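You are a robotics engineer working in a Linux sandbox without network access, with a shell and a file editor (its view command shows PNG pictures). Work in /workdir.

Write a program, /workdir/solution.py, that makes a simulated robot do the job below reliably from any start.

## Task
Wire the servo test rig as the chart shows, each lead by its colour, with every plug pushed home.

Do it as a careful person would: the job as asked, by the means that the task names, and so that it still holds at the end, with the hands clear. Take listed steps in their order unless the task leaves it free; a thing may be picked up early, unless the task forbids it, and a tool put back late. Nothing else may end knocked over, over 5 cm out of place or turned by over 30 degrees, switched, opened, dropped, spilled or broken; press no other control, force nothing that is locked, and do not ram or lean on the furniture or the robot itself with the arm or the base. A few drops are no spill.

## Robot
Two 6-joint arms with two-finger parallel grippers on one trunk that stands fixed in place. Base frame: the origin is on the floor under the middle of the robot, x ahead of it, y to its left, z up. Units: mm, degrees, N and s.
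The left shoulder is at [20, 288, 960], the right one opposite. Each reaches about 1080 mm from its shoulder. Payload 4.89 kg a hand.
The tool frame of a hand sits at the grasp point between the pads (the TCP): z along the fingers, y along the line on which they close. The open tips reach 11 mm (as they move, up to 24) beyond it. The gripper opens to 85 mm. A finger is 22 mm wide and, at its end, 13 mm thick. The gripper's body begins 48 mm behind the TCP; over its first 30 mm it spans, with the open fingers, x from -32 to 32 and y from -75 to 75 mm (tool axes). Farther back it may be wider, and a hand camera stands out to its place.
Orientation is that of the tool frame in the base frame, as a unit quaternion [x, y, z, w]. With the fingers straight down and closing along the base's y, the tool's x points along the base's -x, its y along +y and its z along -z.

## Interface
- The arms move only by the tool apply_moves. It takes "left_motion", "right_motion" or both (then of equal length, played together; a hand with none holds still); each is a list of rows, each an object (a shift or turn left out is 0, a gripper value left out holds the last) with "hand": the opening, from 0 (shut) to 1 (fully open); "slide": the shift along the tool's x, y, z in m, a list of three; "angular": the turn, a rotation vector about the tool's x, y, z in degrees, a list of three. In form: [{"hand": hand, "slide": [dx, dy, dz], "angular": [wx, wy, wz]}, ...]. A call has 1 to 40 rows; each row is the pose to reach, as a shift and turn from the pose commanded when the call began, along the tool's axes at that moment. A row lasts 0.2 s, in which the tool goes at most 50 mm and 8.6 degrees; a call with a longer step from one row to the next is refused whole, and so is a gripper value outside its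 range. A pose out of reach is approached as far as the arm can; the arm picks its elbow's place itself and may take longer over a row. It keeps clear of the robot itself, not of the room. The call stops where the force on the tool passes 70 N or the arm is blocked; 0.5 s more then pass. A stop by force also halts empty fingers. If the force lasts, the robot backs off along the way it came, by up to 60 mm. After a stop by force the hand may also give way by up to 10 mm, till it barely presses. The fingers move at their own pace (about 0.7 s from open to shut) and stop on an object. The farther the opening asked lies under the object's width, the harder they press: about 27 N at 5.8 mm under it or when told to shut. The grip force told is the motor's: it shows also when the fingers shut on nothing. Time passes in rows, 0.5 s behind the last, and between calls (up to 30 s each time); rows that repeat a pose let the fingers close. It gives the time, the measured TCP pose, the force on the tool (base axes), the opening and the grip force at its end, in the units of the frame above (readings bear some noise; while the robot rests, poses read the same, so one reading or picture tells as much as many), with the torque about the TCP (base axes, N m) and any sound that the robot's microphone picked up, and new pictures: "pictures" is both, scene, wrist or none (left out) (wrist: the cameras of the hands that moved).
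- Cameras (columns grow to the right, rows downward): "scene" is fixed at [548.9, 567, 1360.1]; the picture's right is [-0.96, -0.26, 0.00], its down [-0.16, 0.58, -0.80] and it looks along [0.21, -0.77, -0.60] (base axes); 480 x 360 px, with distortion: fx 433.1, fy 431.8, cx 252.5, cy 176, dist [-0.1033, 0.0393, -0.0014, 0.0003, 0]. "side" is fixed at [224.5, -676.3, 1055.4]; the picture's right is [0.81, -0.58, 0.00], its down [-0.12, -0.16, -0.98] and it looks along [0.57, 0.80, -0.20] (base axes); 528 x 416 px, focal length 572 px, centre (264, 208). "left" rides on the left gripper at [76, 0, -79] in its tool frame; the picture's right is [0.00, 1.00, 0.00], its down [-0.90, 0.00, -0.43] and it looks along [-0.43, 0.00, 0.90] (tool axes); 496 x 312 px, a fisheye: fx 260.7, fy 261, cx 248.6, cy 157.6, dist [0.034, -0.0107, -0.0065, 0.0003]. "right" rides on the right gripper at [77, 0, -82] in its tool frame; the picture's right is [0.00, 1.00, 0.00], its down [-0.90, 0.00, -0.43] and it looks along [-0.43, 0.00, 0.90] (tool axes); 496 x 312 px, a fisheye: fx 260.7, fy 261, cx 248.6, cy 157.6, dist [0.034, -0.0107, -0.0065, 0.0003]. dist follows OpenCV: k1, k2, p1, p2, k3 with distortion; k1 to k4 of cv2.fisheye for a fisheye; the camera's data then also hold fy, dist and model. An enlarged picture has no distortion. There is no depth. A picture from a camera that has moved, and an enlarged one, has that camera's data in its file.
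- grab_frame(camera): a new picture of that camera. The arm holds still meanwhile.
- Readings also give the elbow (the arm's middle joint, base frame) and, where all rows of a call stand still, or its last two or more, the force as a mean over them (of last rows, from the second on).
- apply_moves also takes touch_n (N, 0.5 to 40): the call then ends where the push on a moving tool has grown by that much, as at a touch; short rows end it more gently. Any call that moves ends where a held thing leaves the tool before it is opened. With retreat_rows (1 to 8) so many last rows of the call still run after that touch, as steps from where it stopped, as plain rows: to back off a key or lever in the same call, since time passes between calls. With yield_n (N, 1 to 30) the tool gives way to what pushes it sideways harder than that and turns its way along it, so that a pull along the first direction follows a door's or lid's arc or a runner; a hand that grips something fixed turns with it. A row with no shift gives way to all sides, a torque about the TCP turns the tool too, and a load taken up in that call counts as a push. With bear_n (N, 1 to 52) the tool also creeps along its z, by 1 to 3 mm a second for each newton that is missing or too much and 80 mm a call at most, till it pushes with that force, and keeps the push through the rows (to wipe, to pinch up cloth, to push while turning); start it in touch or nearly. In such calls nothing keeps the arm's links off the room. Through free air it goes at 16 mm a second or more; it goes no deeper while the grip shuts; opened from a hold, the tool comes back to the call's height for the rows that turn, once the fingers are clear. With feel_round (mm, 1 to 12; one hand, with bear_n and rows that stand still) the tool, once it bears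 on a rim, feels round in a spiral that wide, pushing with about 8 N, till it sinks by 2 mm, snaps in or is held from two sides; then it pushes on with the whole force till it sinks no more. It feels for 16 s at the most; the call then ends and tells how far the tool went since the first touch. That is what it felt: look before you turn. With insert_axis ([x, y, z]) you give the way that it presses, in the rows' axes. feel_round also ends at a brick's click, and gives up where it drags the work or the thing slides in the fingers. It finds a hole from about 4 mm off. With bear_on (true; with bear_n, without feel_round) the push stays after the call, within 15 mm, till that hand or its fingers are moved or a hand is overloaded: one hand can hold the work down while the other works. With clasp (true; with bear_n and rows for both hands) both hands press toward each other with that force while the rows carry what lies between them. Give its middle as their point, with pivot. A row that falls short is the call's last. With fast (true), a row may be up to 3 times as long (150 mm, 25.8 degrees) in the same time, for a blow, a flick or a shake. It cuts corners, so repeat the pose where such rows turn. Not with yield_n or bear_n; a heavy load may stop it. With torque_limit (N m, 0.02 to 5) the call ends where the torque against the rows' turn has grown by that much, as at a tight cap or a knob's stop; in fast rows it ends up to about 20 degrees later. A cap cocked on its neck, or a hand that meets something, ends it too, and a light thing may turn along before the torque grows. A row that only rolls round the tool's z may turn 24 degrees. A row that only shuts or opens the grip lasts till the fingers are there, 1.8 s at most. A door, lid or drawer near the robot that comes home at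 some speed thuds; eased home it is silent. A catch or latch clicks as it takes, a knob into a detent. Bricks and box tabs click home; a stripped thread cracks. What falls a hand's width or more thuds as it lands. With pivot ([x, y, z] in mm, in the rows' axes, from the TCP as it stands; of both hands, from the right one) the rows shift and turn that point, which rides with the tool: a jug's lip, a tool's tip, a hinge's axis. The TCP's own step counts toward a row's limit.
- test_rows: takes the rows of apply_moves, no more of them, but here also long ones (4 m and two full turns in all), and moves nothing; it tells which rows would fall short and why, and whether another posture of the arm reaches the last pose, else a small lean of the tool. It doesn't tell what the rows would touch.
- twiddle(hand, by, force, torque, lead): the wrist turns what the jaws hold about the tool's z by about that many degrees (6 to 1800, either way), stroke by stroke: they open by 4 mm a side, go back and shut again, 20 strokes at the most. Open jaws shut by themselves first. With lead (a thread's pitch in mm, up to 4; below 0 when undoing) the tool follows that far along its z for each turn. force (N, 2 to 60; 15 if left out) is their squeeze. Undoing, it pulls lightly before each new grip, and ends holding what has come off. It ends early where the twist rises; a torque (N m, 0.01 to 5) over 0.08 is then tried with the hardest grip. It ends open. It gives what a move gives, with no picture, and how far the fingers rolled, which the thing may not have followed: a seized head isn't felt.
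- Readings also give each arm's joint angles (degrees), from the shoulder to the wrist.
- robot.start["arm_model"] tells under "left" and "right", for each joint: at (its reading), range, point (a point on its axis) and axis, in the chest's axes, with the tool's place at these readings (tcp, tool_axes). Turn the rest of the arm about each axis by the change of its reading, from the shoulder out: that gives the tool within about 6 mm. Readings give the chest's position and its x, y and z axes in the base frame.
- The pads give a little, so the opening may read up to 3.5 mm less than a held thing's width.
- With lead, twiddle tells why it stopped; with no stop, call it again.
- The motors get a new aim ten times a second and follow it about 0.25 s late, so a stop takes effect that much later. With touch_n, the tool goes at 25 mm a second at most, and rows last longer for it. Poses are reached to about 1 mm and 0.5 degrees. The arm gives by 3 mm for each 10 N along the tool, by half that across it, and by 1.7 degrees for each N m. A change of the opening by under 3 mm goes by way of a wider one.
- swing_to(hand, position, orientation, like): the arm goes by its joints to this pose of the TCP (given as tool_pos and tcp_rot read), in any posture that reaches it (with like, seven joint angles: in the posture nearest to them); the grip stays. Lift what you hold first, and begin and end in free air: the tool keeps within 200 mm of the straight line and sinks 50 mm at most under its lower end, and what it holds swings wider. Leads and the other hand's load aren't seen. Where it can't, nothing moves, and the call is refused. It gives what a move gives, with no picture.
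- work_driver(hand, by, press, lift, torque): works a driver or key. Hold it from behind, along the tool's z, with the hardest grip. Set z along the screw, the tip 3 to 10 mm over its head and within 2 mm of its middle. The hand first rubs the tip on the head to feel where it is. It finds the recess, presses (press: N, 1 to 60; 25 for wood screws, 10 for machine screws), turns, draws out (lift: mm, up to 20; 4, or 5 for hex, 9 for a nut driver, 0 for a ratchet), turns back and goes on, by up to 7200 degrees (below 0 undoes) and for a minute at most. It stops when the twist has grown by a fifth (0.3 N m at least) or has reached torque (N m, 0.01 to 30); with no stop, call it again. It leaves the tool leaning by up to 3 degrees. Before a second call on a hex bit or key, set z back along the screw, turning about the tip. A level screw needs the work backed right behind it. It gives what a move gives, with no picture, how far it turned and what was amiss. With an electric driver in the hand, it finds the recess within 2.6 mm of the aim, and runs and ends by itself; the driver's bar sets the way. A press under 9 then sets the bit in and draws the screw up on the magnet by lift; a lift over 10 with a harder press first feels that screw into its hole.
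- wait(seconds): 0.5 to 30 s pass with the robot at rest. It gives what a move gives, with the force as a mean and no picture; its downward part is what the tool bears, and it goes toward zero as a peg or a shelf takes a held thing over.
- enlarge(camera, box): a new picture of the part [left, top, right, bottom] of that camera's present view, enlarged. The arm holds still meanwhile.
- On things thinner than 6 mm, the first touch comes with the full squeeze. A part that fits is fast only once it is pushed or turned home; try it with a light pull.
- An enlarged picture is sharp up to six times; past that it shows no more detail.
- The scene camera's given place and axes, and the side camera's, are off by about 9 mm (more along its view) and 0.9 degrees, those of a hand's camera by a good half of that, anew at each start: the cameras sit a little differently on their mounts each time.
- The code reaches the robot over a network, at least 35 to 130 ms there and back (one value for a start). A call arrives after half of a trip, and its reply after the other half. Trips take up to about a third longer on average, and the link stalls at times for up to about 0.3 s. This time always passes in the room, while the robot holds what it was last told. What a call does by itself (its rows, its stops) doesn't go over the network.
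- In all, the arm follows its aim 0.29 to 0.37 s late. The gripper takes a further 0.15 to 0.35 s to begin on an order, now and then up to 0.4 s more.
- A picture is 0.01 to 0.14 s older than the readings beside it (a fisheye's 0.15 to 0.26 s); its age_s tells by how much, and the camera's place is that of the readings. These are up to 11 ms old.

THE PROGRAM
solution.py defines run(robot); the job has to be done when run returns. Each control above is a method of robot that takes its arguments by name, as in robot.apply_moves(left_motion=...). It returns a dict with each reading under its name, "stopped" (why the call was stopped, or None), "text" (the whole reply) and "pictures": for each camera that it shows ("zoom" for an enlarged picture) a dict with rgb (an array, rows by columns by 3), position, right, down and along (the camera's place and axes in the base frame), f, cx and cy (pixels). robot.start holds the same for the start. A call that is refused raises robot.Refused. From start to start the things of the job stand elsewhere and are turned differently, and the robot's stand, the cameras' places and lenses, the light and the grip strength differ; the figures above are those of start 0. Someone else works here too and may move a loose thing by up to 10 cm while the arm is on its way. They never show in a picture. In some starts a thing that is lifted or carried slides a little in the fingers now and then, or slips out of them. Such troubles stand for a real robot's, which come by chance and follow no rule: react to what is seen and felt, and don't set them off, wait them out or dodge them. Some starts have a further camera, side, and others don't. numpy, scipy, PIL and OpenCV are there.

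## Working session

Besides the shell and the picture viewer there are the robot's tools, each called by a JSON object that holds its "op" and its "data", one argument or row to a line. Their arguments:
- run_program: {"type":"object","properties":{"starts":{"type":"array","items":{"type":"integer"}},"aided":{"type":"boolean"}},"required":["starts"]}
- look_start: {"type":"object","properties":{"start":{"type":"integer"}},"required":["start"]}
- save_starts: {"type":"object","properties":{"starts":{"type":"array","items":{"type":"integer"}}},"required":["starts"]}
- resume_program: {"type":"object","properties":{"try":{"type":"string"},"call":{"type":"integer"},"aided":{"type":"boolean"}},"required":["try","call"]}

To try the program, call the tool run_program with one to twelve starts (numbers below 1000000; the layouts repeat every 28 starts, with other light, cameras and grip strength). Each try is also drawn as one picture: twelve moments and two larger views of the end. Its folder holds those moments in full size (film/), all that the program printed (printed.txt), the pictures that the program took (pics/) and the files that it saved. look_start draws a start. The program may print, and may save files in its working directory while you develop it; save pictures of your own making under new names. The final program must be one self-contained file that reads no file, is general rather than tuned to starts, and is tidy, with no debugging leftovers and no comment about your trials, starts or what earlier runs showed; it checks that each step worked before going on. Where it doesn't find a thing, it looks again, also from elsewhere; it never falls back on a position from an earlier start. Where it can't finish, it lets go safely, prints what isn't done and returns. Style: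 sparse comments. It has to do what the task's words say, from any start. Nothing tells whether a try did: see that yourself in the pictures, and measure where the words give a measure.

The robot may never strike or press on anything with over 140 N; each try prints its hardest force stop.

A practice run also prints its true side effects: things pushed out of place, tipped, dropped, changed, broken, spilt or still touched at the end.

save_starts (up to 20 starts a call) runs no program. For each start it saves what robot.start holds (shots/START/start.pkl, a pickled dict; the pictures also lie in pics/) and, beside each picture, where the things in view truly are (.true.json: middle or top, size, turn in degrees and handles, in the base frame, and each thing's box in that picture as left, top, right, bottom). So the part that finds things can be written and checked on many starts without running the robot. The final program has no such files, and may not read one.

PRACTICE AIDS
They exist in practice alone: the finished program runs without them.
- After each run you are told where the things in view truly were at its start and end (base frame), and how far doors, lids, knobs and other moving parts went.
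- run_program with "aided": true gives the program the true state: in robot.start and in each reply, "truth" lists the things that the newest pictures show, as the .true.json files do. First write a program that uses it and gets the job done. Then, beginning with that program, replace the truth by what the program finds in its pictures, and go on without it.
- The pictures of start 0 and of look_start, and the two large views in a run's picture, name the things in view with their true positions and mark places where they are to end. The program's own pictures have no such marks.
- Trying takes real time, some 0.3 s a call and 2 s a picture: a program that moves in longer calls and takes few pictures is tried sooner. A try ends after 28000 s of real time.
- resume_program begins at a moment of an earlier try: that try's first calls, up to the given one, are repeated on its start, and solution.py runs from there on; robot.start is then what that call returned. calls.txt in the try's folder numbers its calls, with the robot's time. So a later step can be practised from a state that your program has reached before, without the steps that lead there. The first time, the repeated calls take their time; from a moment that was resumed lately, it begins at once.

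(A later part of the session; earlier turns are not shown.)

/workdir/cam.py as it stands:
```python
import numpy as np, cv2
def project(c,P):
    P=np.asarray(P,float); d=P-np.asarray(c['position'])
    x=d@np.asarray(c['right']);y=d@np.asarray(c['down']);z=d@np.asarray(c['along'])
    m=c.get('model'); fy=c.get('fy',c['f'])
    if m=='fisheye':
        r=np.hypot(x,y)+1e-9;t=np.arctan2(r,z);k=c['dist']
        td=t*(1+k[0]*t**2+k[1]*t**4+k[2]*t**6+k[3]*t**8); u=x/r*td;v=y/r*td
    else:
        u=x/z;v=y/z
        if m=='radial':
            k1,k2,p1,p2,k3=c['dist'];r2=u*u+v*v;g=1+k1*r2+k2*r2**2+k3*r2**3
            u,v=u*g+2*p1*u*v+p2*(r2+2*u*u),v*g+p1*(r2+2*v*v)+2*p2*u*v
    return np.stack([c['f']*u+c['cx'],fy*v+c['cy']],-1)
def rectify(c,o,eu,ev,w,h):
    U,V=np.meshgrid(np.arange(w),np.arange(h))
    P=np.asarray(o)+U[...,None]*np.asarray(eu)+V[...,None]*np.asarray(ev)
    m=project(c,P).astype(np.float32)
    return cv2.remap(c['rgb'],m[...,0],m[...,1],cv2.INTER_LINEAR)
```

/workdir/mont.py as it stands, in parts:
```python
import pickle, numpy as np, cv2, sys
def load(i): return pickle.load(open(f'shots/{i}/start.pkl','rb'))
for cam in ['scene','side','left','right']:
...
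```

View /workdir/v/a.png

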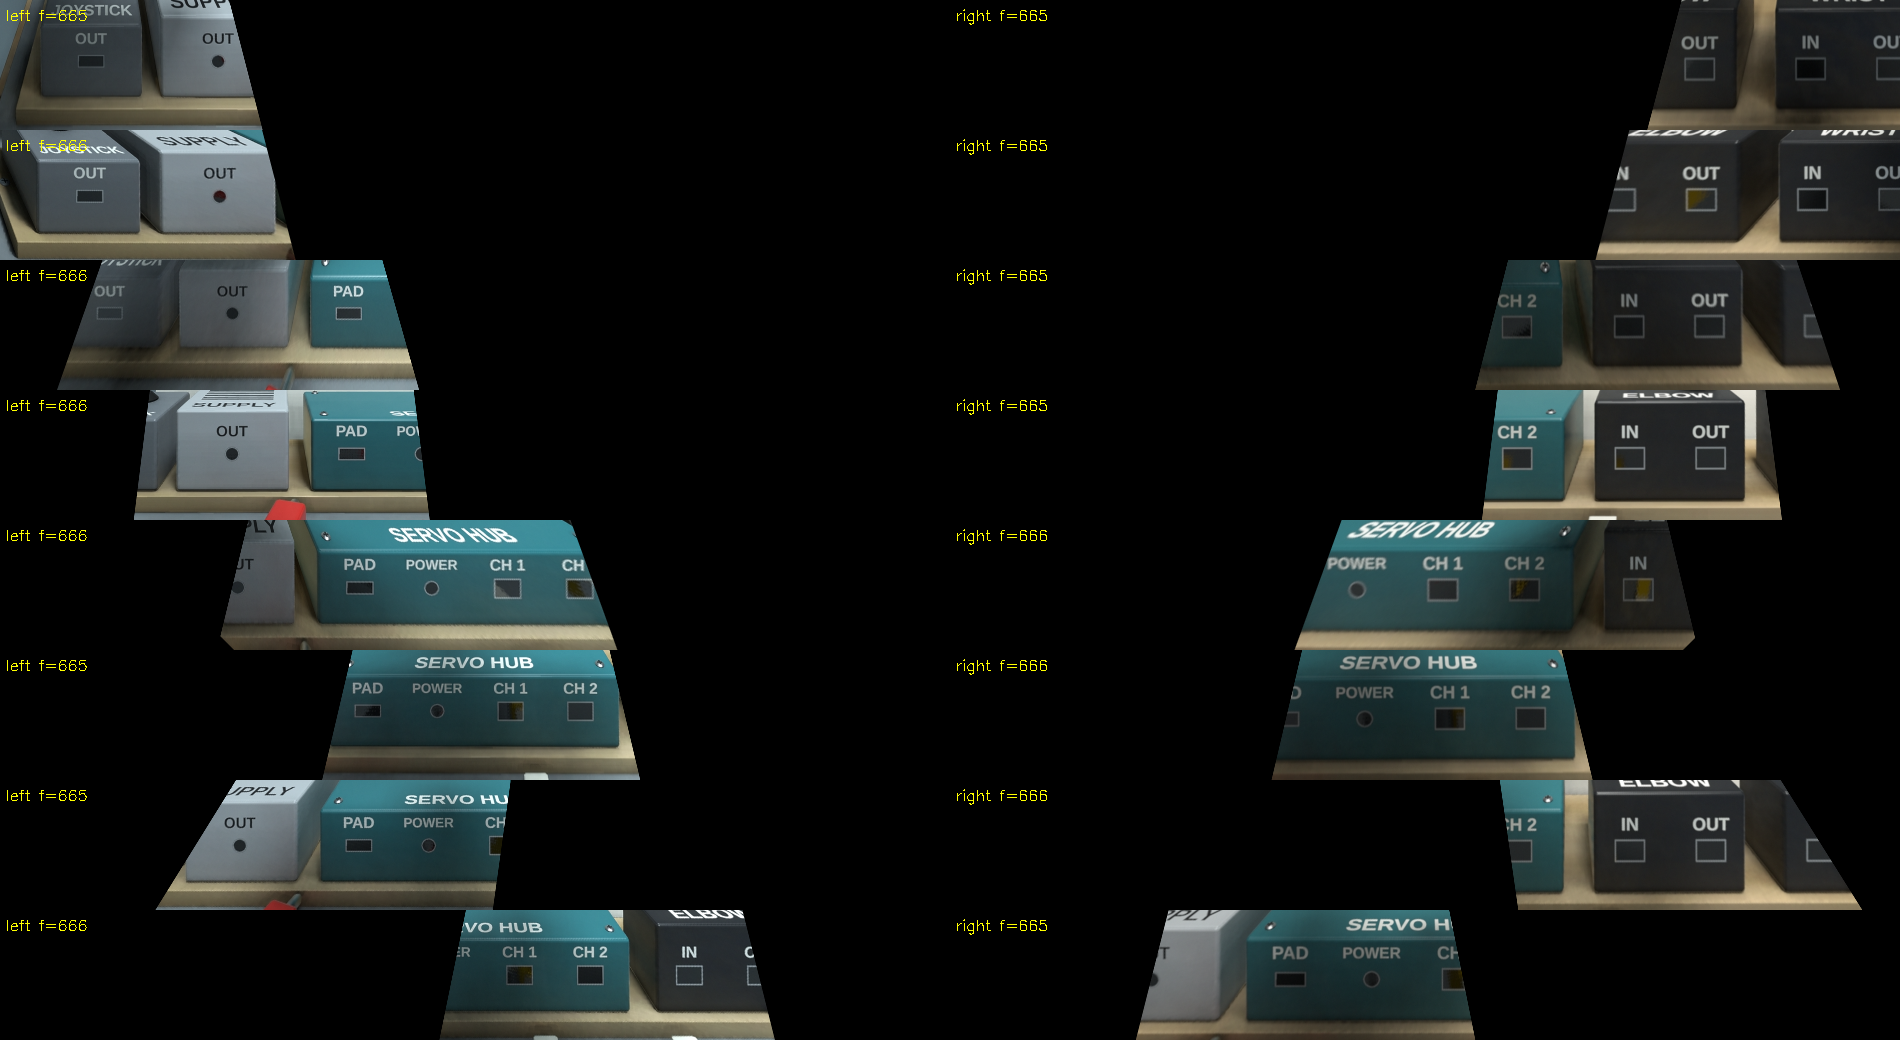

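```bash
cd /workdir; cat > ba0.py <<'E'
import pickle,numpy as np,cv2,sys
from cam import *
from scipy.optimize import least_squares
from scipy.spatial.transform import Rotation as Rot
log=pickle.load(open('runs/005_start0/log.pkl','rb'))
Y=np.array([155,88,22,-14,-50,-87,-141,-181,-236,-276.])
KIND='urur'+'j'*6
SZ={'u':(13,5.5),'r':(6.5,6.5),'j':(13.2,9.2)}
S=8
def templ(kind,rim=0.8,face=0.45):
    w,h=SZ[kind]; W=int((w/2+2.5)*S);H=int((h/2+2.5)*S)
    x,y=np.meshgrid(np.arange(-W,W+1)/S,np.arange(-H,H+1)/S)
    d=np.hypot(x,y)-w/2 if kind=='r' else np.maximum(abs(x)-w/2,abs(y)-h/2)
    a=np.clip(d*S+.5,0,1);b=np.clip((d-rim)*S+.5,0,1)
    return cv2.GaussianBlur((a-b*(1-face)).astype(np.float32),(0,0),1.2)
def corrected(c,x):
    c=dict(c);M=np.array([c['right'],c['down'],c['along']]).T
    c['position']=np.array(c['position'])+M@x[:3];M=M@Rot.from_rotvec(x[3:6],degrees=True).as_matrix()
    c['right'],c['down'],c['along']=M.T;return c
def detect(c,P,k,rng):
    n=int((rng+10)*S);m=int((rng+8)*S)
    im=rectify(c,P+[0,n/S,m/S],[0,-1/S,0],[0,0,-1/S],2*n+1,2*m+1)
    g=im[:,:,0].astype(np.float32) if k in(2,3,4,5) else im.mean(2).astype(np.float32)
    T=templ(KIND[k],face=[.55,.9,.1,.1,.1,.1,.05,.05,.05,.05][k]);r=cv2.matchTemplate(g,T,cv2.TM_CCOEFF_NORMED)
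    _,s,_,(u,v)=cv2.minMaxLoc(r)
    if not(0<u<r.shape[1]-1 and 0<v<r.shape[0]-1):return None,0,im
    du=(r[v,u-1]-r[v,u+1])/2/(r[v,u-1]+r[v,u+1]-2*s);dv=(r[v-1,u]-r[v+1,u])/2/(r[v-1,u]+r[v+1,u]-2*s)
    Q=P+[0,-(u+du-(r.shape[1]-1)/2)/S,-(v+dv-(r.shape[0]-1)/2)/S]
    return project(c,Q),s,im
x=np.zeros(12+30+2);x[12:42]=np.c_[np.full(10,862),Y,np.full(10,772)].ravel()
for it,rng in enumerate((7,2,2)):
    obs=[];ims=[]
    for side,o,z in log:
        c0=z['pictures']['zoom'];h=0 if side=='left' else 6
        c=corrected(c0,x[h:h+6])
        for k in range(10):
            P=x[12+3*k:15+3*k];uv=project(c,P)
            if uv.min()<35 or uv.max()>461:continue
            q,s,im=detect(c,P,k,rng)
            if it==2: ims.append(im)
            if s>0.5:obs.append((c0,h,k,q,s))
    def res(x):
        r=[project(corrected(c,x[h:h+6]),x[12+3*k:15+3*k])-q+x[42:44] for c,h,k,q,s in obs]
        P=x[12:42].reshape(10,3)
        return np.r_[np.ravel(r),x[:12]/np.tile([10,10,10,2,2,2],2),(P[:,2]-P[:,2].mean())*.2,(P[:,0]-P[:,0].mean())*.2,x[42:44]]
    f=least_squares(res,x,loss='soft_l1',f_scale=0.5);x=f.x
    print(len(obs),np.sqrt(np.mean(f.fun[:2*len(obs)]**2)))
np.set_printoptions(precision=2,suppress=True,linewidth=150)
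print(x[:6],x[6:12],x[42:]);print(x[12:42].reshape(10,3))
print([(k,round(s,2),tuple(np.round(f.fun[2*i:2*i+2],1).tolist())) for i,(c,h,k,q,s) in enumerate(obs)])
while len(ims)%10: ims.append(ims[0]*0)
cv2.imwrite('v/a.png',np.vstack([np.hstack(ims[j:j+10]) for j in range(0,len(ims),10)])[:,:,::-1])
pickle.dump(x,open('ba0.pkl','wb'))
E
python3 ba0.py
```

```text
38 0.5954034450139153
44 0.6092649011243576
44 0.6095233879510346
[  5.46   0.17 -14.74   0.21   0.18  -0.08] [-2.14 -0.26 12.22 -0.13  0.22  0.11] [0.01 0.  ]
[[ 862.9   161.43  771.7 ]
 [ 862.58   92.4   771.75]
 [ 862.65   27.52  771.89]
 [ 862.79  -10.4   771.82]
 [ 862.79  -50.53  771.72]
 [ 862.99  -88.46  771.61]
 [ 863.14 -141.49  771.5 ]
 [ 863.21 -179.42  771.33]
 [ 863.81 -231.53  770.8 ]
 [ 863.9  -269.78  770.75]]
[(0, 0.97, (0.2, 0.8)), (1, 0.98, (0.2, -0.1)), (0, 0.98, (-0.3, -0.4)), (1, 0.98, (-0.7, -0.4)), (1, 0.97, (-0.6, 0.8)), (2, 0.95, (-0.1, 1.0)), (1, 0.98, (0.2, 0.1)), (2, 0.96, (0.2, 0.2)), (2, 0.96, (-0.5, -0.1)), (3, 0.96, (0.0, 0.2)), (4, 0.83, (0.1, 0.2)), (2, 0.86, (0.0, -0.0)), (3, 0.93, (-0.4, 0.1)), (4, 0.84, (-0.9, -0.0)), (5, 0.93, (-0.4, -0.0)), (1, 0.98, (-0.0, -0.1)), (2, 0.97, (0.2, -0.3)), (3, 0.9, (0.2, -0.6)), (4, 0.87, (0.8, -0.1)), (5, 0.93, (1.2, -0.1)), (6, 0.95, (1.6, -0.1)), (7, 0.91, (-0.3, 0.4)), (8, 0.87, (-0.2, 0.8)), (9, 0.92, (-0.3, 0.9)), (7, 0.91, (1.2, -0.0)), (8, 0.93, (0.4, -0.4)), (9, 0.84, (0.4, -0.4)), (5, 0.79, (0.1, -0.1)), (6, 0.9, (0.1, -0.2)), (7, 0.88, (0.4, -0.7)), (5, 0.88, (-1.0, 0.2)), (6, 0.92, (-1.2, 0.1)), (7, 0.91, (-1.0, -0.4)), (3, 0.87, (0.1, -1.1)), (4, 0.88, (0.2, -1.1)), (5, 0.77, (0.4, -0.8)), (6, 0.74, (0.4, -0.5)), (3, 0.89, (0.9, 0.6)), (4, 0.83, (0.0, 0.4)), (5, 0.89, (0.1, 0.4)), (6, 0.92, (-0.6, 2.2)), (7, 0.92, (-0.1, 1.8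)), (2, 0.9, (-0.2, -0.2)), (3, 0.91, (-0.4, 0.0))]
```

View /workdir/v/a.png

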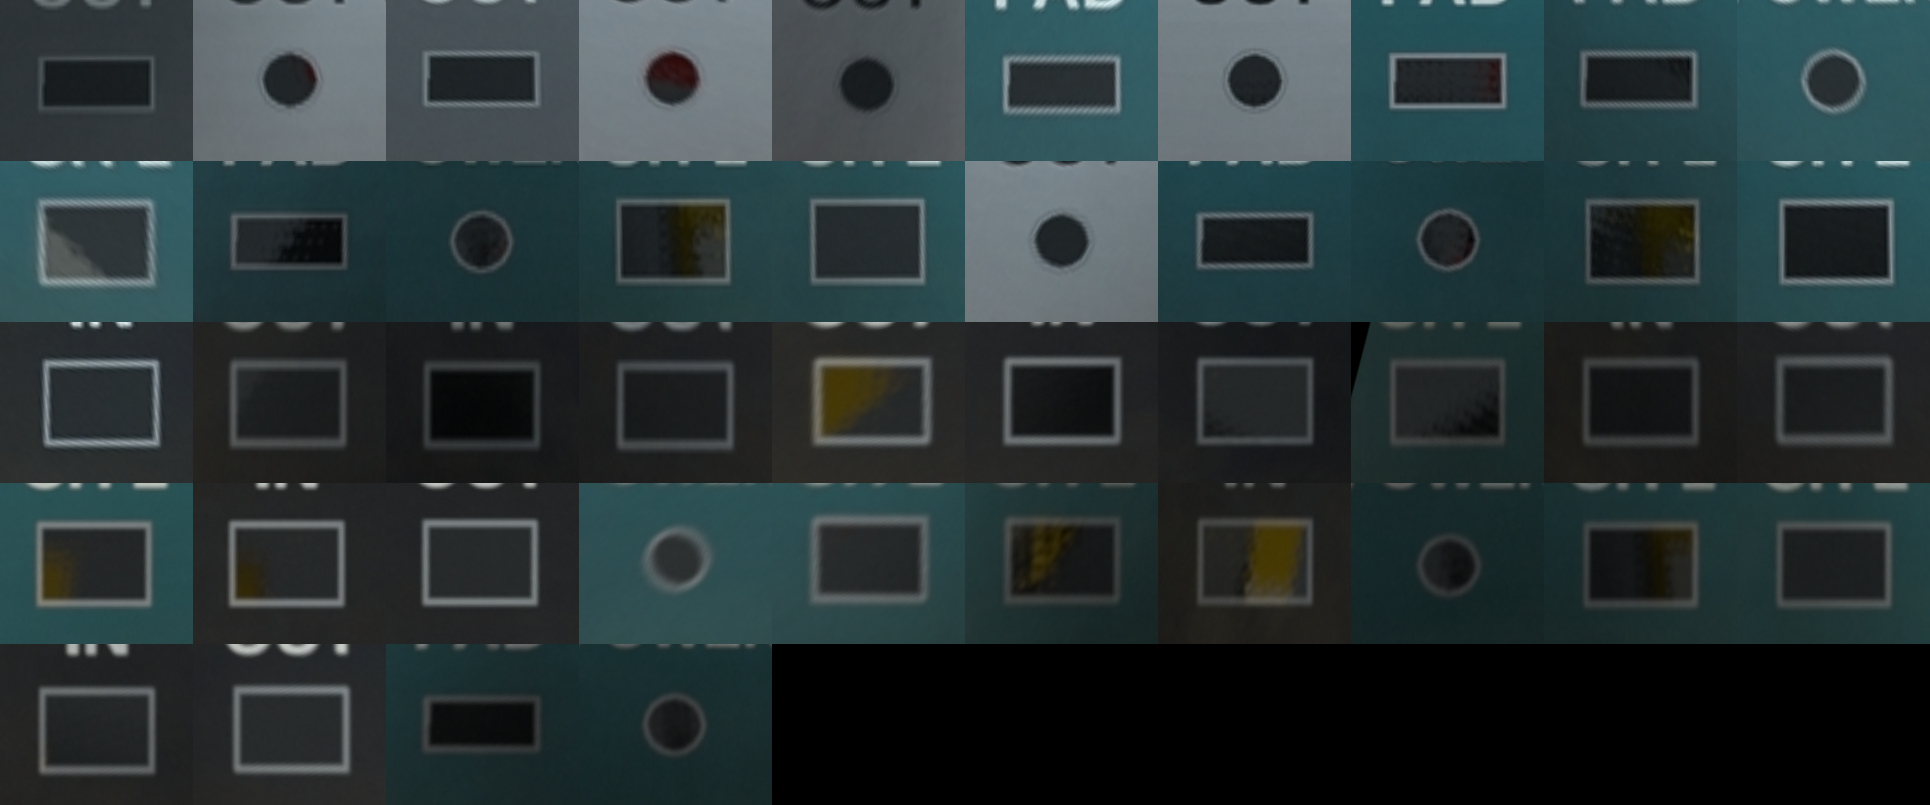

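```bash
cd /workdir; cat >> ba0.py <<'E'
def res2(x):
    r=[]
    for c,h,k,q,s in obs:
        cc=corrected(c,x[h:h+6]);cc['f']=c['f']*(1+x[44+h//6]/100)
        r.append(project(cc,x[12+3*k:15+3*k])-q+x[42:44])
    P=x[12:42].reshape(10,3)
    return np.r_[np.ravel(r),x[:12]/np.tile([30,30,30,5,5,5],2),(P[:,2]-P[:,2].mean())*.2,(P[:,0]-P[:,0].mean())*.2,x[42:44]]
f=least_squares(res2,np.r_[x,0,0],loss='soft_l1',f_scale=0.5);x=f.x
print(len(obs),np.sqrt(np.mean(f.fun[:2*len(obs)]**2)))
print(x[:6],x[6:12],x[42:]);print(x[12:42].reshape(10,3))
C=np.linalg.inv(f.jac.T@f.jac)*.25;print(np.sqrt(np.diag(C)))
for side,o,z in log:
    a=o['pictures'][side];b=z['pictures']['zoom']
    R=Rot.from_quat(o[side+'_tcp_rot']).as_matrix()
    M=np.array([b['right'],b['down'],b['along']]).T
    print(side,np.array(a['position'])-b['position'],R.T@(np.array(a['position'])-o[side+'_tool_pos']),(R.T@M).T.ravel().round(3).tolist(),a['age_s'],b['age_s'],o[side+'_joint angles'][3])
E
python3 ba0.py | tail -32
```

```text
 [ 863.9  -269.78  770.75]]
[(0, 0.97, (0.2, 0.8)), (1, 0.98, (0.2, -0.1)), (0, 0.98, (-0.3, -0.4)), (1, 0.98, (-0.7, -0.4)), (1, 0.97, (-0.6, 0.8)), (2, 0.95, (-0.1, 1.0)), (1, 0.98, (0.2, 0.1)), (2, 0.96, (0.2, 0.2)), (2, 0.96, (-0.5, -0.1)), (3, 0.96, (0.0, 0.2)), (4, 0.83, (0.1, 0.2)), (2, 0.86, (0.0, -0.0)), (3, 0.93, (-0.4, 0.1)), (4, 0.84, (-0.9, -0.0)), (5, 0.93, (-0.4, -0.0)), (1, 0.98, (-0.0, -0.1)), (2, 0.97, (0.2, -0.3)), (3, 0.9, (0.2, -0.6)), (4, 0.87, (0.8, -0.1)), (5, 0.93, (1.2, -0.1)), (6, 0.95, (1.6, -0.1)), (7, 0.91, (-0.3, 0.4)), (8, 0.87, (-0.2, 0.8)), (9, 0.92, (-0.3, 0.9)), (7, 0.91, (1.2, -0.0)), (8, 0.93, (0.4, -0.4)), (9, 0.84, (0.4, -0.4)), (5, 0.79, (0.1, -0.1)), (6, 0.9, (0.1, -0.2)), (7, 0.88, (0.4, -0.7)), (5, 0.88, (-1.0, 0.2)), (6, 0.92, (-1.2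, 0.1)), (7, 0.91, (-1.0, -0.4)), (3, 0.87, (0.1, -1.1)), (4, 0.88, (0.2, -1.1)), (5, 0.77, (0.4, -0.8)), (6, 0.74, (0.4, -0.5)), (3, 0.89, (0.9, 0.6)), (4, 0.83, (0.0, 0.4)), (5, 0.89, (0.1, 0.4)), (6, 0.92, (-0.6, 2.2)), (7, 0.92, (-0.1, 1.8)), (2, 0.9, (-0.2, -0.2)), (3, 0.91, (-0.4, 0.0))]
44 0.6116273238473426
[  5.56   0.15 -12.78   0.21   0.16  -0.08] [-2.23 -0.32 12.65 -0.14  0.25  0.11] [ 0.01 -0.   -0.96 -0.24]
[[ 862.9   161.44  771.69]
 [ 862.52   92.4   771.78]
 [ 862.65   27.53  771.88]
 [ 862.75  -10.39  771.84]
 [ 862.73  -50.54  771.76]
 [ 862.98  -88.46  771.6 ]
 [ 863.13 -141.48  771.49]
 [ 863.2  -179.41  771.33]
 [ 863.82 -231.52  770.78]
 [ 863.9  -269.77  770.74]]
[1.01 1.13 6.36 0.3  0.26 0.07 1.26 1.15 5.21 0.34 0.38 0.1  0.42 0.24 0.49 0.3  0.2  0.3  0.24 0.19 0.31 0.25 0.19 0.32 0.25 0.19 0.35 0.21 0.19
 0.31 0.3  0.2  0.3  0.32 0.22 0.28 0.46 0.23 0.48 0.64 0.2  0.53 0.5  0.5  3.08 2.93]
left [0. 0. 0.] [ 75.34  -0.69 -79.43] [-0.002, 1.0, -0.001, -0.903, -0.002, -0.429, -0.429, 0.0, 0.903] 0.166 0.17 76.5
left [0. 0. 0.] [ 75.06  -0.28 -79.33] [-0.001, 1.0, -0.0, -0.903, -0.001, -0.43, -0.43, -0.0, 0.903] 0.184 0.177 93.1
left [0.  0.  0.1] [ 76.    -0.72 -79.72] [-0.001, 1.0, -0.001, -0.903, -0.002, -0.43, -0.43, 0.001, 0.903] 0.18 0.173 55.3
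left [0. 0. 0.] [ 75.34  -0.6  -79.23] [-0.0, 1.0, 0.001, -0.902, -0.0, -0.431, -0.431, -0.001, 0.902] 0.188 0.181 89.0
left [0. 0. 0.] [ 75.2   -0.37 -79.22] [-0.0, 1.0, 0.001, -0.903, -0.0, -0.43, -0.43, -0.001, 0.903] 0.175 0.178 70.8
left [ 0.  -0.1 -0.1] [ 75.3   -0.72 -79.38] [-0.001, 1.0, 0.0, -0.903, -0.001, -0.43, -0.43, -0.001, 0.903] 0.183 0.186 60.4
left [0.  0.1 0. ] [ 75.35  -0.77 -79.41] [-0.001, 1.0, -0.001, -0.903, -0.001, -0.43, -0.43, 0.0, 0.903] 0.182 0.175 60.2
left [0. 0. 0.] [ 75.35  -0.81 -79.06] [-0.0, 1.0, 0.001, -0.903, 0.0, -0.431, -0.431, -0.001, 0.902] 0.18 0.183 63.2
right [0. 0. 0.] [ 76.24  -0.14 -81.35] [0.0, 1.0, 0.0, -0.903, 0.0, -0.43, -0.43, 0.0, 0.903] 0.225 0.228 81.9
right [ 0.   0.  -0.1] [ 76.57  -0.06 -81.36] [-0.001, 1.0, 0.001, -0.903, -0.001, -0.431, -0.431, -0.002, 0.902] 0.223 0.226 96.0
right [ 0.   0.1 -0.1] [ 75.97   0.45 -81.51] [-0.001, 1.0, 0.0, -0.903, -0.001, -0.429, -0.429, -0.001, 0.903] 0.229 0.222 68.5
right [0. 0. 0.] [ 76.41   0.11 -81.  ] [-0.0, 1.0, -0.001, -0.903, -0.001, -0.43, -0.43, 0.0, 0.903] 0.227 0.206 96.3
right [-0.1  0.   0. ] [ 76.56  -0.76 -81.72] [-0.001, 1.0, -0.001, -0.903, -0.001, -0.43, -0.43, 0.001, 0.903] 0.2 0.227 78.2
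right [0.1 0.  0. ] [ 76.55  -0.46 -81.29] [0.001, 1.0, -0.0, -0.903, 0.0, -0.43, -0.43, 0.001, 0.903] 0.232 0.201 71.2
right [0.  0.  0.1] [ 76.76  -0.01 -80.91] [-0.0, 1.0, -0.0, -0.903, -0.0, -0.429, -0.429, -0.0, 0.903] 0.23 0.224 78.1
right [0. 0. 0.] [ 76.29  -0.2  -81.15] [-0.002, 1.0, 0.001, -0.903, -0.002, -0.43, -0.43, -0.002, 0.903] 0.229 0.212 74.2
```

```bash
cd /workdir; python3 - <<'E'
import pickle,numpy as np,cv2,json,glob
from cam import *
ims=[]
for i in range(28):
    s=pickle.load(open(f'shots/{i}/start.pkl','rb'))
    im=rectify(s['pictures']['scene'],[1000,420,750],[0,-1.7,0],[-1.7,0,0],470,260)[:,:,::-1].copy()
    cv2.line(im,(0,int((1000-853)/1.7)),(470,int((1000-853)/1.7)),(0,255,0),1)
    cv2.putText(im,str(i),(5,20),0,0.7,(0,255,255),2);ims.append(im)
    T={}
    for f in glob.glob(f'shots/{i}/pics/*.true.json'):
        for t in json.load(open(f))['things']:
            if 'rig' not in t['name']: T[t['name']]=(t['centre'],t['yaw'])
    print(i,T.get('clear fan cover'),T.get('wiring chart'),end='; ')
cv2.imwrite('v/a.png',np.vstack([np.hstack(ims[j:j+4]) for j in range(0,28,4)]))
E
```

```text
0 ([743.0, -440.0, 753.0], 0.0) None; 1 ([743.0, -440.0, 753.0], 0.0) None; 2 None None; 3 ([743.0, -390.0, 753.0], 0.0) None; 4 ([743.0, -390.0, 753.0], 0.0) None; 5 ([743.0, -390.0, 753.0], 0.0) None; 6 ([743.0, -390.0, 753.0], 0.0) None; 7 ([743.0, -340.0, 753.0], 0.0) None; 8 ([743.0, -290.0, 753.0], 0.0) None; 9 ([743.0, -440.0, 753.0], 0.0) None; 10 ([743.0, -390.0, 753.0], 0.0) None; 11 ([743.0, -390.0, 753.0], 0.0) None; 12 ([743.0, -440.0, 753.0], 0.0) None; 13 ([743.0, -440.0, 753.0], 0.0) None; 14 ([743.0, -290.0, 753.0], 0.0) None; 15 ([743.0, -290.0, 753.0], 0.0) None; 16 ([743.0, -340.0, 753.0], 0.0) None; 17 ([743.0, -290.0, 753.0], 0.0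) None; 18 ([743.0, -390.0, 753.0], 0.0) None; 19 ([743.0, -440.0, 753.0], 0.0) None; 20 ([743.0, -390.0, 753.0], 0.0) None; 21 ([743.0, -290.0, 753.0], 0.0) None; 22 ([743.0, -390.0, 753.0], 0.0) None; 23 ([743.0, -390.0, 753.0], 0.0) None; 24 ([743.0, -390.0, 753.0], 0.0) None; 25 None None; 26 ([743.0, -440.0, 753.0], 0.0) None; 27 ([743.0, -390.0, 753.0], 0.0) None; 
```

View /workdir/v/a.png

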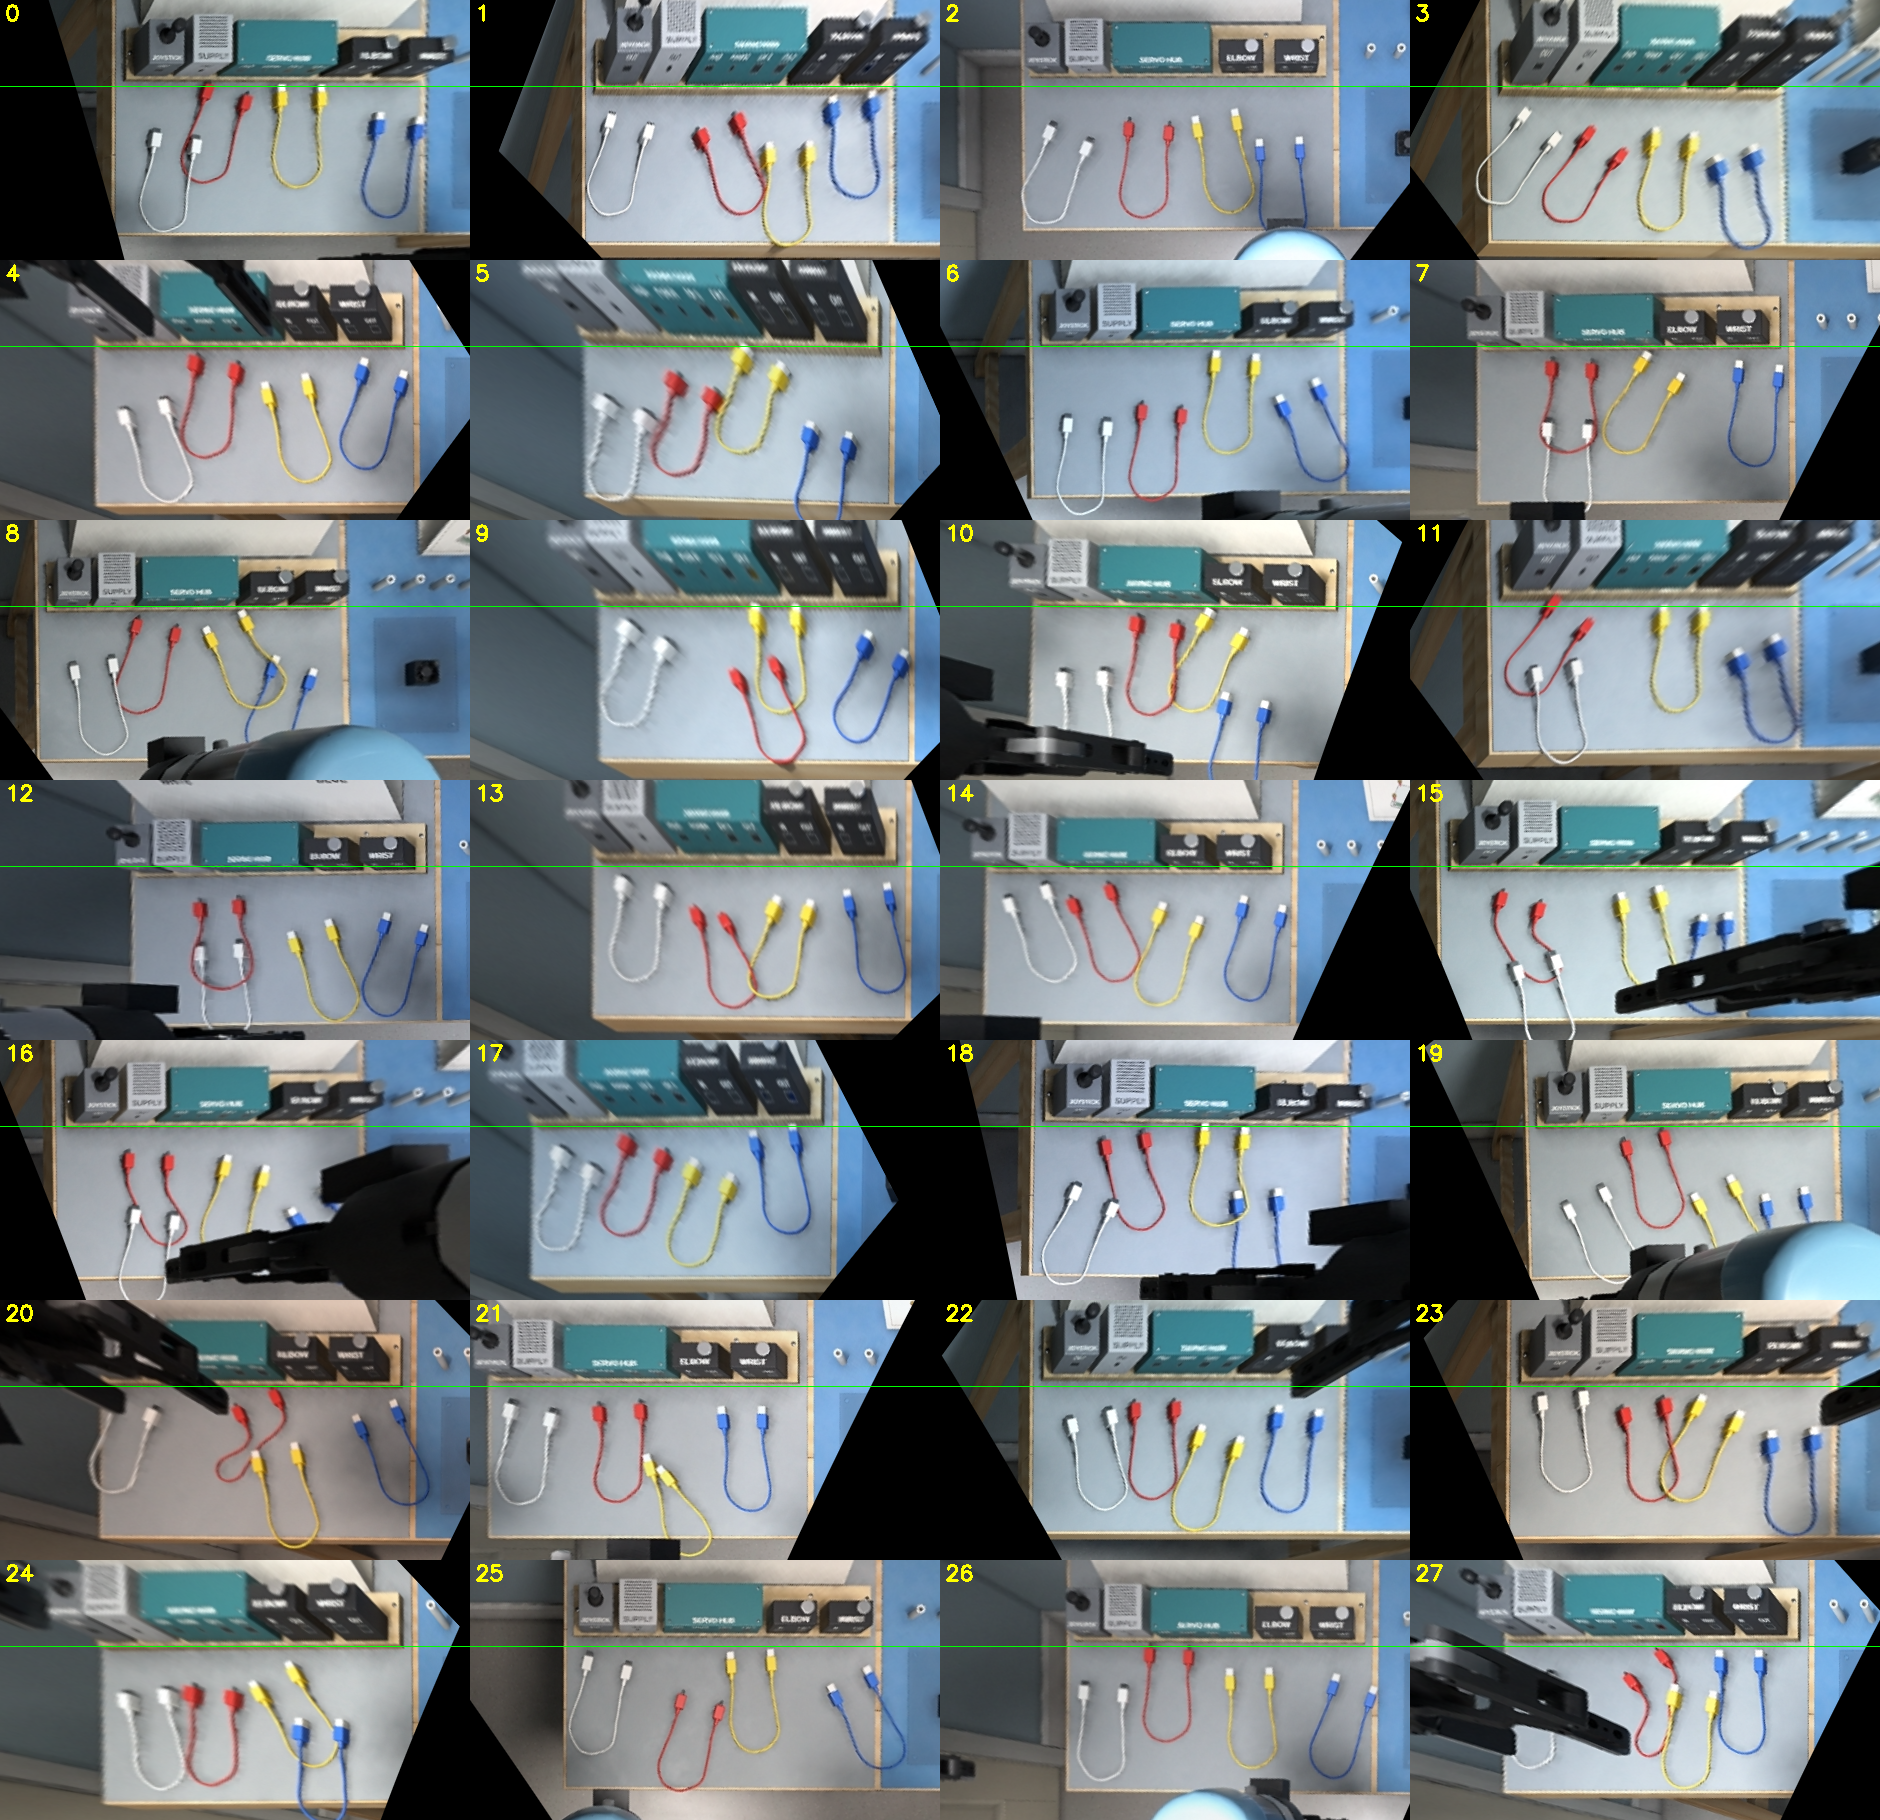

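```bash
cd /workdir; cat > base.py <<'E'
import numpy as np, cv2, pickle
from scipy.spatial.transform import Rotation as Rot
np.set_printoptions(precision=1,suppress=True,linewidth=160)
DOWN=np.array([[-1.,0,0],[0,1,0],[0,0,-1]])
def orient(yaw=0,pitch=0):
    return Rot.from_euler('z',yaw,degrees=True).as_matrix()@Rot.from_euler('y',-pitch,degrees=True).as_matrix()@DOWN
class Arm:
    def __init__(s,robot,side):
        s.r=robot;s.side=side;s.take(robot.start if side+'_tool_pos' in robot.start else robot.wait(seconds=0.5))
    def take(s,o):
        s.last=o;k=s.side
        s.p=np.array(o[k+'_tool_pos'],float);s.R=Rot.from_quat(o[k+'_tcp_rot']).as_matrix()
        s.F=np.array(o[k+'_wrist_force']);s.w=o[k+'_gripper_width']
    def rows(s,p,R,step=40,hand=None):
        d=s.R.T@(np.array(p)-s.p); w=Rot.from_matrix(s.R.T@R).as_rotvec(degrees=True)
        n=int(max(1,np.ceil(np.linalg.norm(d)/step),np.ceil(np.linalg.norm(w)/8)))
        rows=[dict(slide=list(d*k/n/1000),angular=list(w*k/n)) for k in range(1,n+1)]
        if hand is not None:
            for r in rows:r['hand']=hand
        return rows
    def go(s,p=None,R=None,step=40,hand=None,hold=0,tag='',**kw):
        R=s.R if R is None else R; p=s.p if p is None else p
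        rows=s.rows(p,R,step,hand); rows+=[rows[-1]]*hold
        o=s.r.apply_moves(**{s.side+'_motion':rows},**kw)
        s.take(o)
        if tag: print(tag,o['time'],'want',np.array(p),'at',s.p,'rot',Rot.from_matrix(s.R@R.T).as_rotvec(degrees=True),'F',s.F,'T',o[s.side+'_torque'],'w',s.w,o[s.side+'_grasp_force'],'stop',o['stopped'],[l for l in o['text'].split('\n') if not l.startswith(('left','right','chest','time'))])
        return o
def plugs(o,name):
    return [(t['centre'],t['yaw'],t['tilt'],t['foot_top_z']) for t in o.get('truth',[]) if t['name']==name+' rig plug']
E
cat base.py cam.py > solution.py; cat >> solution.py <<'E'
def run(robot):
    A=Arm(robot,'right')
    A.go([690,-180,800],orient(0,0),tag='a');A.go([690,-180,790],orient(0,0),tag='a')
    for h in (0,0.19,0.3,0.4):
        A.go([690,-180,775],orient(0,0),hand=h,hold=5,tag=f'h{h}')
        A.go([690,-180,750],step=1,touch_n=3,tag='touch')
        A.go(hold=2,tag='after')
    R=orient(0,20)
    A.go([690,-180,775],R,hand=0.3,hold=5,tag='p20')
    A.go([690,-180,750],step=1,touch_n=3,tag='touch')
    A.go([690,-180,820])
    R=orient(-6,20);ax=np.array([np.cos(np.radians(-6)),np.sin(np.radians(-6)),0])
    body=np.array([782,-229,748.])-0.5*ax
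    tip=body-3*ax+[0,0,-0.8]
    p=tip-23.5*R[:,2]
    o=A.go(p+[0,0,40],R,hand=0.36,hold=1,tag='above',pictures='wrist');print(plugs(o,'blue'))
    A.go(p+[0,0,15],R,tag='near')
    A.go(p,R,step=5,tag='down',pictures='wrist')
    o=A.go(hand=0,hold=2,tag='shut',pictures='wrist');print(plugs(o,'blue'))
    robot.enlarge(camera='right',box=[188,150,308,270])
    o=A.go(A.p+[0,0,24],step=10,hold=1,tag='lift',pictures='both');print(plugs(o,'blue'))
    robot.enlarge(camera='right',box=[188,150,308,270])
    R=orient(0,20)
    q=np.array([863-13-11-3,-179.5,772-0.8])-23.5*R[:,2]
    o=A.go(q-[12,0,0],R,step=20,hold=1,tag='front',pictures='both');print(plugs(o,'blue'))
    o=A.go(q-[4,0,0],R,step=20,hold=1,tag='front',pictures='both');print(plugs(o,'blue'))
    robot.enlarge(camera='right',box=[188,150,308,270])
    for k in range(0,16,2):
        o=A.go(A.p+[2.5,0,0],step=1,hold=1,tag=f'in{k}')
        if A.F[0]<-30:break
    o=A.go(tag='home',pictures='both');print(plugs(o,'blue'))
    robot.enlarge(camera='right',box=[188,150,308,270])
E
```

```text
(no output)
```

{"op": "run_program", "data": {
  "starts": [0],
  "aided": true
}}

```text
start 0: the program ran to its end; ended at 57 s after 37 calls; force stops 0; side effects: rig blue lead a is still touched; picture: runs/006_start0/film.png
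truly, at the start (base frame, mm): white rig lead middle [661.0, 132.0, 745.0]; white rig plug middle [757.0, 152.0, 748.0], turned -99.0 degrees; white rig plug middle [746.0, 84.0, 748.0], turned -100.0 degrees; red rig lead middle [742.0, 57.0, 745.0]; red rig plug middle [838.0, 64.0, 748.0], turned -107.0 degrees; red rig plug middle [820.0, -1.0, 748.0], turned -106.0 degrees; yellow rig lead middle [735.0, -96.0, 745.0]; yellow rig plug middle [828.0, -62.0, 748.0], turned -90.0 degrees; yellow rig plug middle [828.0, -130.0, 748.0], turned -90.0 degrees; blue rig lead middle [685.0, -253.0, 745.0]; blue rig plug middle [782.0, -229.0, 748.0], turned -96.0 degrees; blue rig plug middle [774.0, -297.0, 748.0], turned -96.0 degrees; clear fan cover middle [743.0, -440.0, 753.0], turned 0.0 degrees
truly, at the end (base frame, mm): white rig lead middle [661.0, 132.0, 745.0]; white rig plug middle [757.0, 152.0, 748.0], turned -99.0 degrees; white rig plug middle [746.0, 84.0, 748.0], turned -100.0 degrees; red rig lead middle [742.0, 57.0, 745.0]; red rig plug middle [838.0, 64.0, 748.0], turned -107.0 degrees; red rig plug middle [820.0, -1.0, 748.0], turned -106.0 degrees; yellow rig lead middle [735.0, -96.0, 745.0]; yellow rig plug middle [828.0, -62.0, 748.0], turned -90.0 degrees; yellow rig plug middle [828.0, -130.0, 748.0], turned -90.0 degrees; blue rig lead middle [734.0, -202.0, 752.0]; blue rig plug middle [852.0, -179.0, 772.0], turned -90.0 degrees; blue rig plug middle [778.0, -296.0, 748.0], turned -124.0 degrees; white cover spacer middle [898.0, -375.0, 758.0], turned 180.0 degrees; wiring chart middle [1047.0, -37.0, 875.0], turned -90.0 degrees; white cover spacer middle [898.0, -425.0, 758.0], turned 180.0 degrees; clear fan cover middle [743.0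, -440.0, 753.0], turned 0.0 degrees
] w 30.6 0.1 stop None []
shut 39.2 want [ 770.5 -227.   769.3] at [ 770.5 -227.   769.2] rot [0. 0. 0.] F [-0.4 -0.2  1. ] T [0.02, 0.0, 0.02] w 15.9 26.7 stop None []
[([782.0, -228.0, 748.0], -96.0, 90, [742.0, 754.0]), ([774.0, -297.0, 748.0], -96.0, 90, [742.0, 754.0])]
lift 40.7 want [ 770.5 -227.   793.2] at [ 770.8 -225.9  793.5] rot [0. 0. 0.] F [ 0.  -0.8  0.3] T [-0.04, -0.01, -0.01] w 15.9 26.9 stop None []
[([783.0, -227.0, 772.0], -96.0, 90, [766.0, 778.0]), ([774.0, -297.0, 748.0], -96.0, 90, [742.0, 754.0])]
front 42.5 want [ 816.  -179.5  793.3] at [ 817.2 -180.3  792. ] rot [ 0.   0.2 -0.1] F [-0.5  0.6  0.2] T [-0.02, 0.03, 0.01] w 15.9 27.3 stop None []
[([829.0, -180.0, 771.0], -90.0, 90, [764.0, 777.0]), ([777.0, -296.0, 748.0], -115.0, 90, [742.0, 754.0])]
front 43.6 want [ 824.  -179.5  793.3] at [ 823.  -178.9  792.6] rot [ 0.   0.3 -0.1] F [-0.7 -0.5 -0.2] T [-0.03, 0.04, 0.03] w 15.9 26.9 stop None []
[([835.0, -179.0, 771.0], -90.0, 90, [765.0, 778.0]), ([777.0, -296.0, 748.0], -118.0, 90, [742.0, 754.0])]
in0 45.3 want [ 825.5 -178.9  792.6] at [ 825.6 -179.3  792.9] rot [-0.  -0.1 -0. ] F [-0.1 -0.1  0.2] T [0.0, -0.03, 0.0] w 15.9 26.5 stop None []
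in2 46.8 want [ 828.1 -179.3  792.9] at [ 827.9 -179.4  793.7] rot [0. 0. 0.] F [-0.3 -1.1  0. ] T [0.01, 0.02, 0.03] w 15.9 26.4 stop None []
in4 48.3 want [ 830.4 -179.4  793.7] at [ 830.3 -179.   793.4] rot [0.  0.1 0. ] F [-1.6  0.  -0.5] T [-0.03, 0.04, -0.04] w 15.9 26.2 stop None []
in6 49.8 want [ 832.8 -179.   793.4] at [ 832.2 -179.4  793.6] rot [0.1 0.1 0. ] F [-2.7 -0.3 -0.4] T [-0.01, 0.07, -0.01] w 15.9 26.9 stop None []
in8 51.3 want [ 834.7 -179.4  793.6] at [ 834.6 -179.6  793.7] rot [-0.   0.1  0. ] F [-4.4  0.  -2.3] T [0.01, 0.13, 0.01] w 15.9 26.8 stop None []
in10 52.8 want [ 837.1 -179.6  793.7] at [ 836.3 -179.6  794. ] rot [0.  0.1 0. ] F [-7.2  0.2 -0.4] T [0.0, 0.18, 0.03] w 15.9 26.8 stop None []
in12 54.3 want [ 838.8 -179.6  794. ] at [ 838.9 -179.5  793.5] rot [0. 0. 0.] F [-6.8  0.8 -1.1] T [-0.01, 0.14, -0.01] w 15.9 26.4 stop None []
in14 55.8 want [ 841.4 -179.5  793.5] at [ 841.  -179.5  793.8] rot [-0.1  0.1 -0. ] F [-10.4  -0.3  -0.7] T [-0.01, 0.22, -0.02] w 15.9 26.6 stop None ['heard: snap']
home 56.7 want [ 841.  -179.5  793.8] at [ 841.  -179.5  793.8] rot [0. 0. 0.] F [-9.5 -1.  -0.7] T [-0.02, 0.17, -0.03] w 15.9 26.9 stop None []
[([852.0, -179.0, 772.0], -90.0, 89, [766.0, 779.0]), ([778.0, -296.0, 748.0], -124.0, 90, [742.0, 754.0])]
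```

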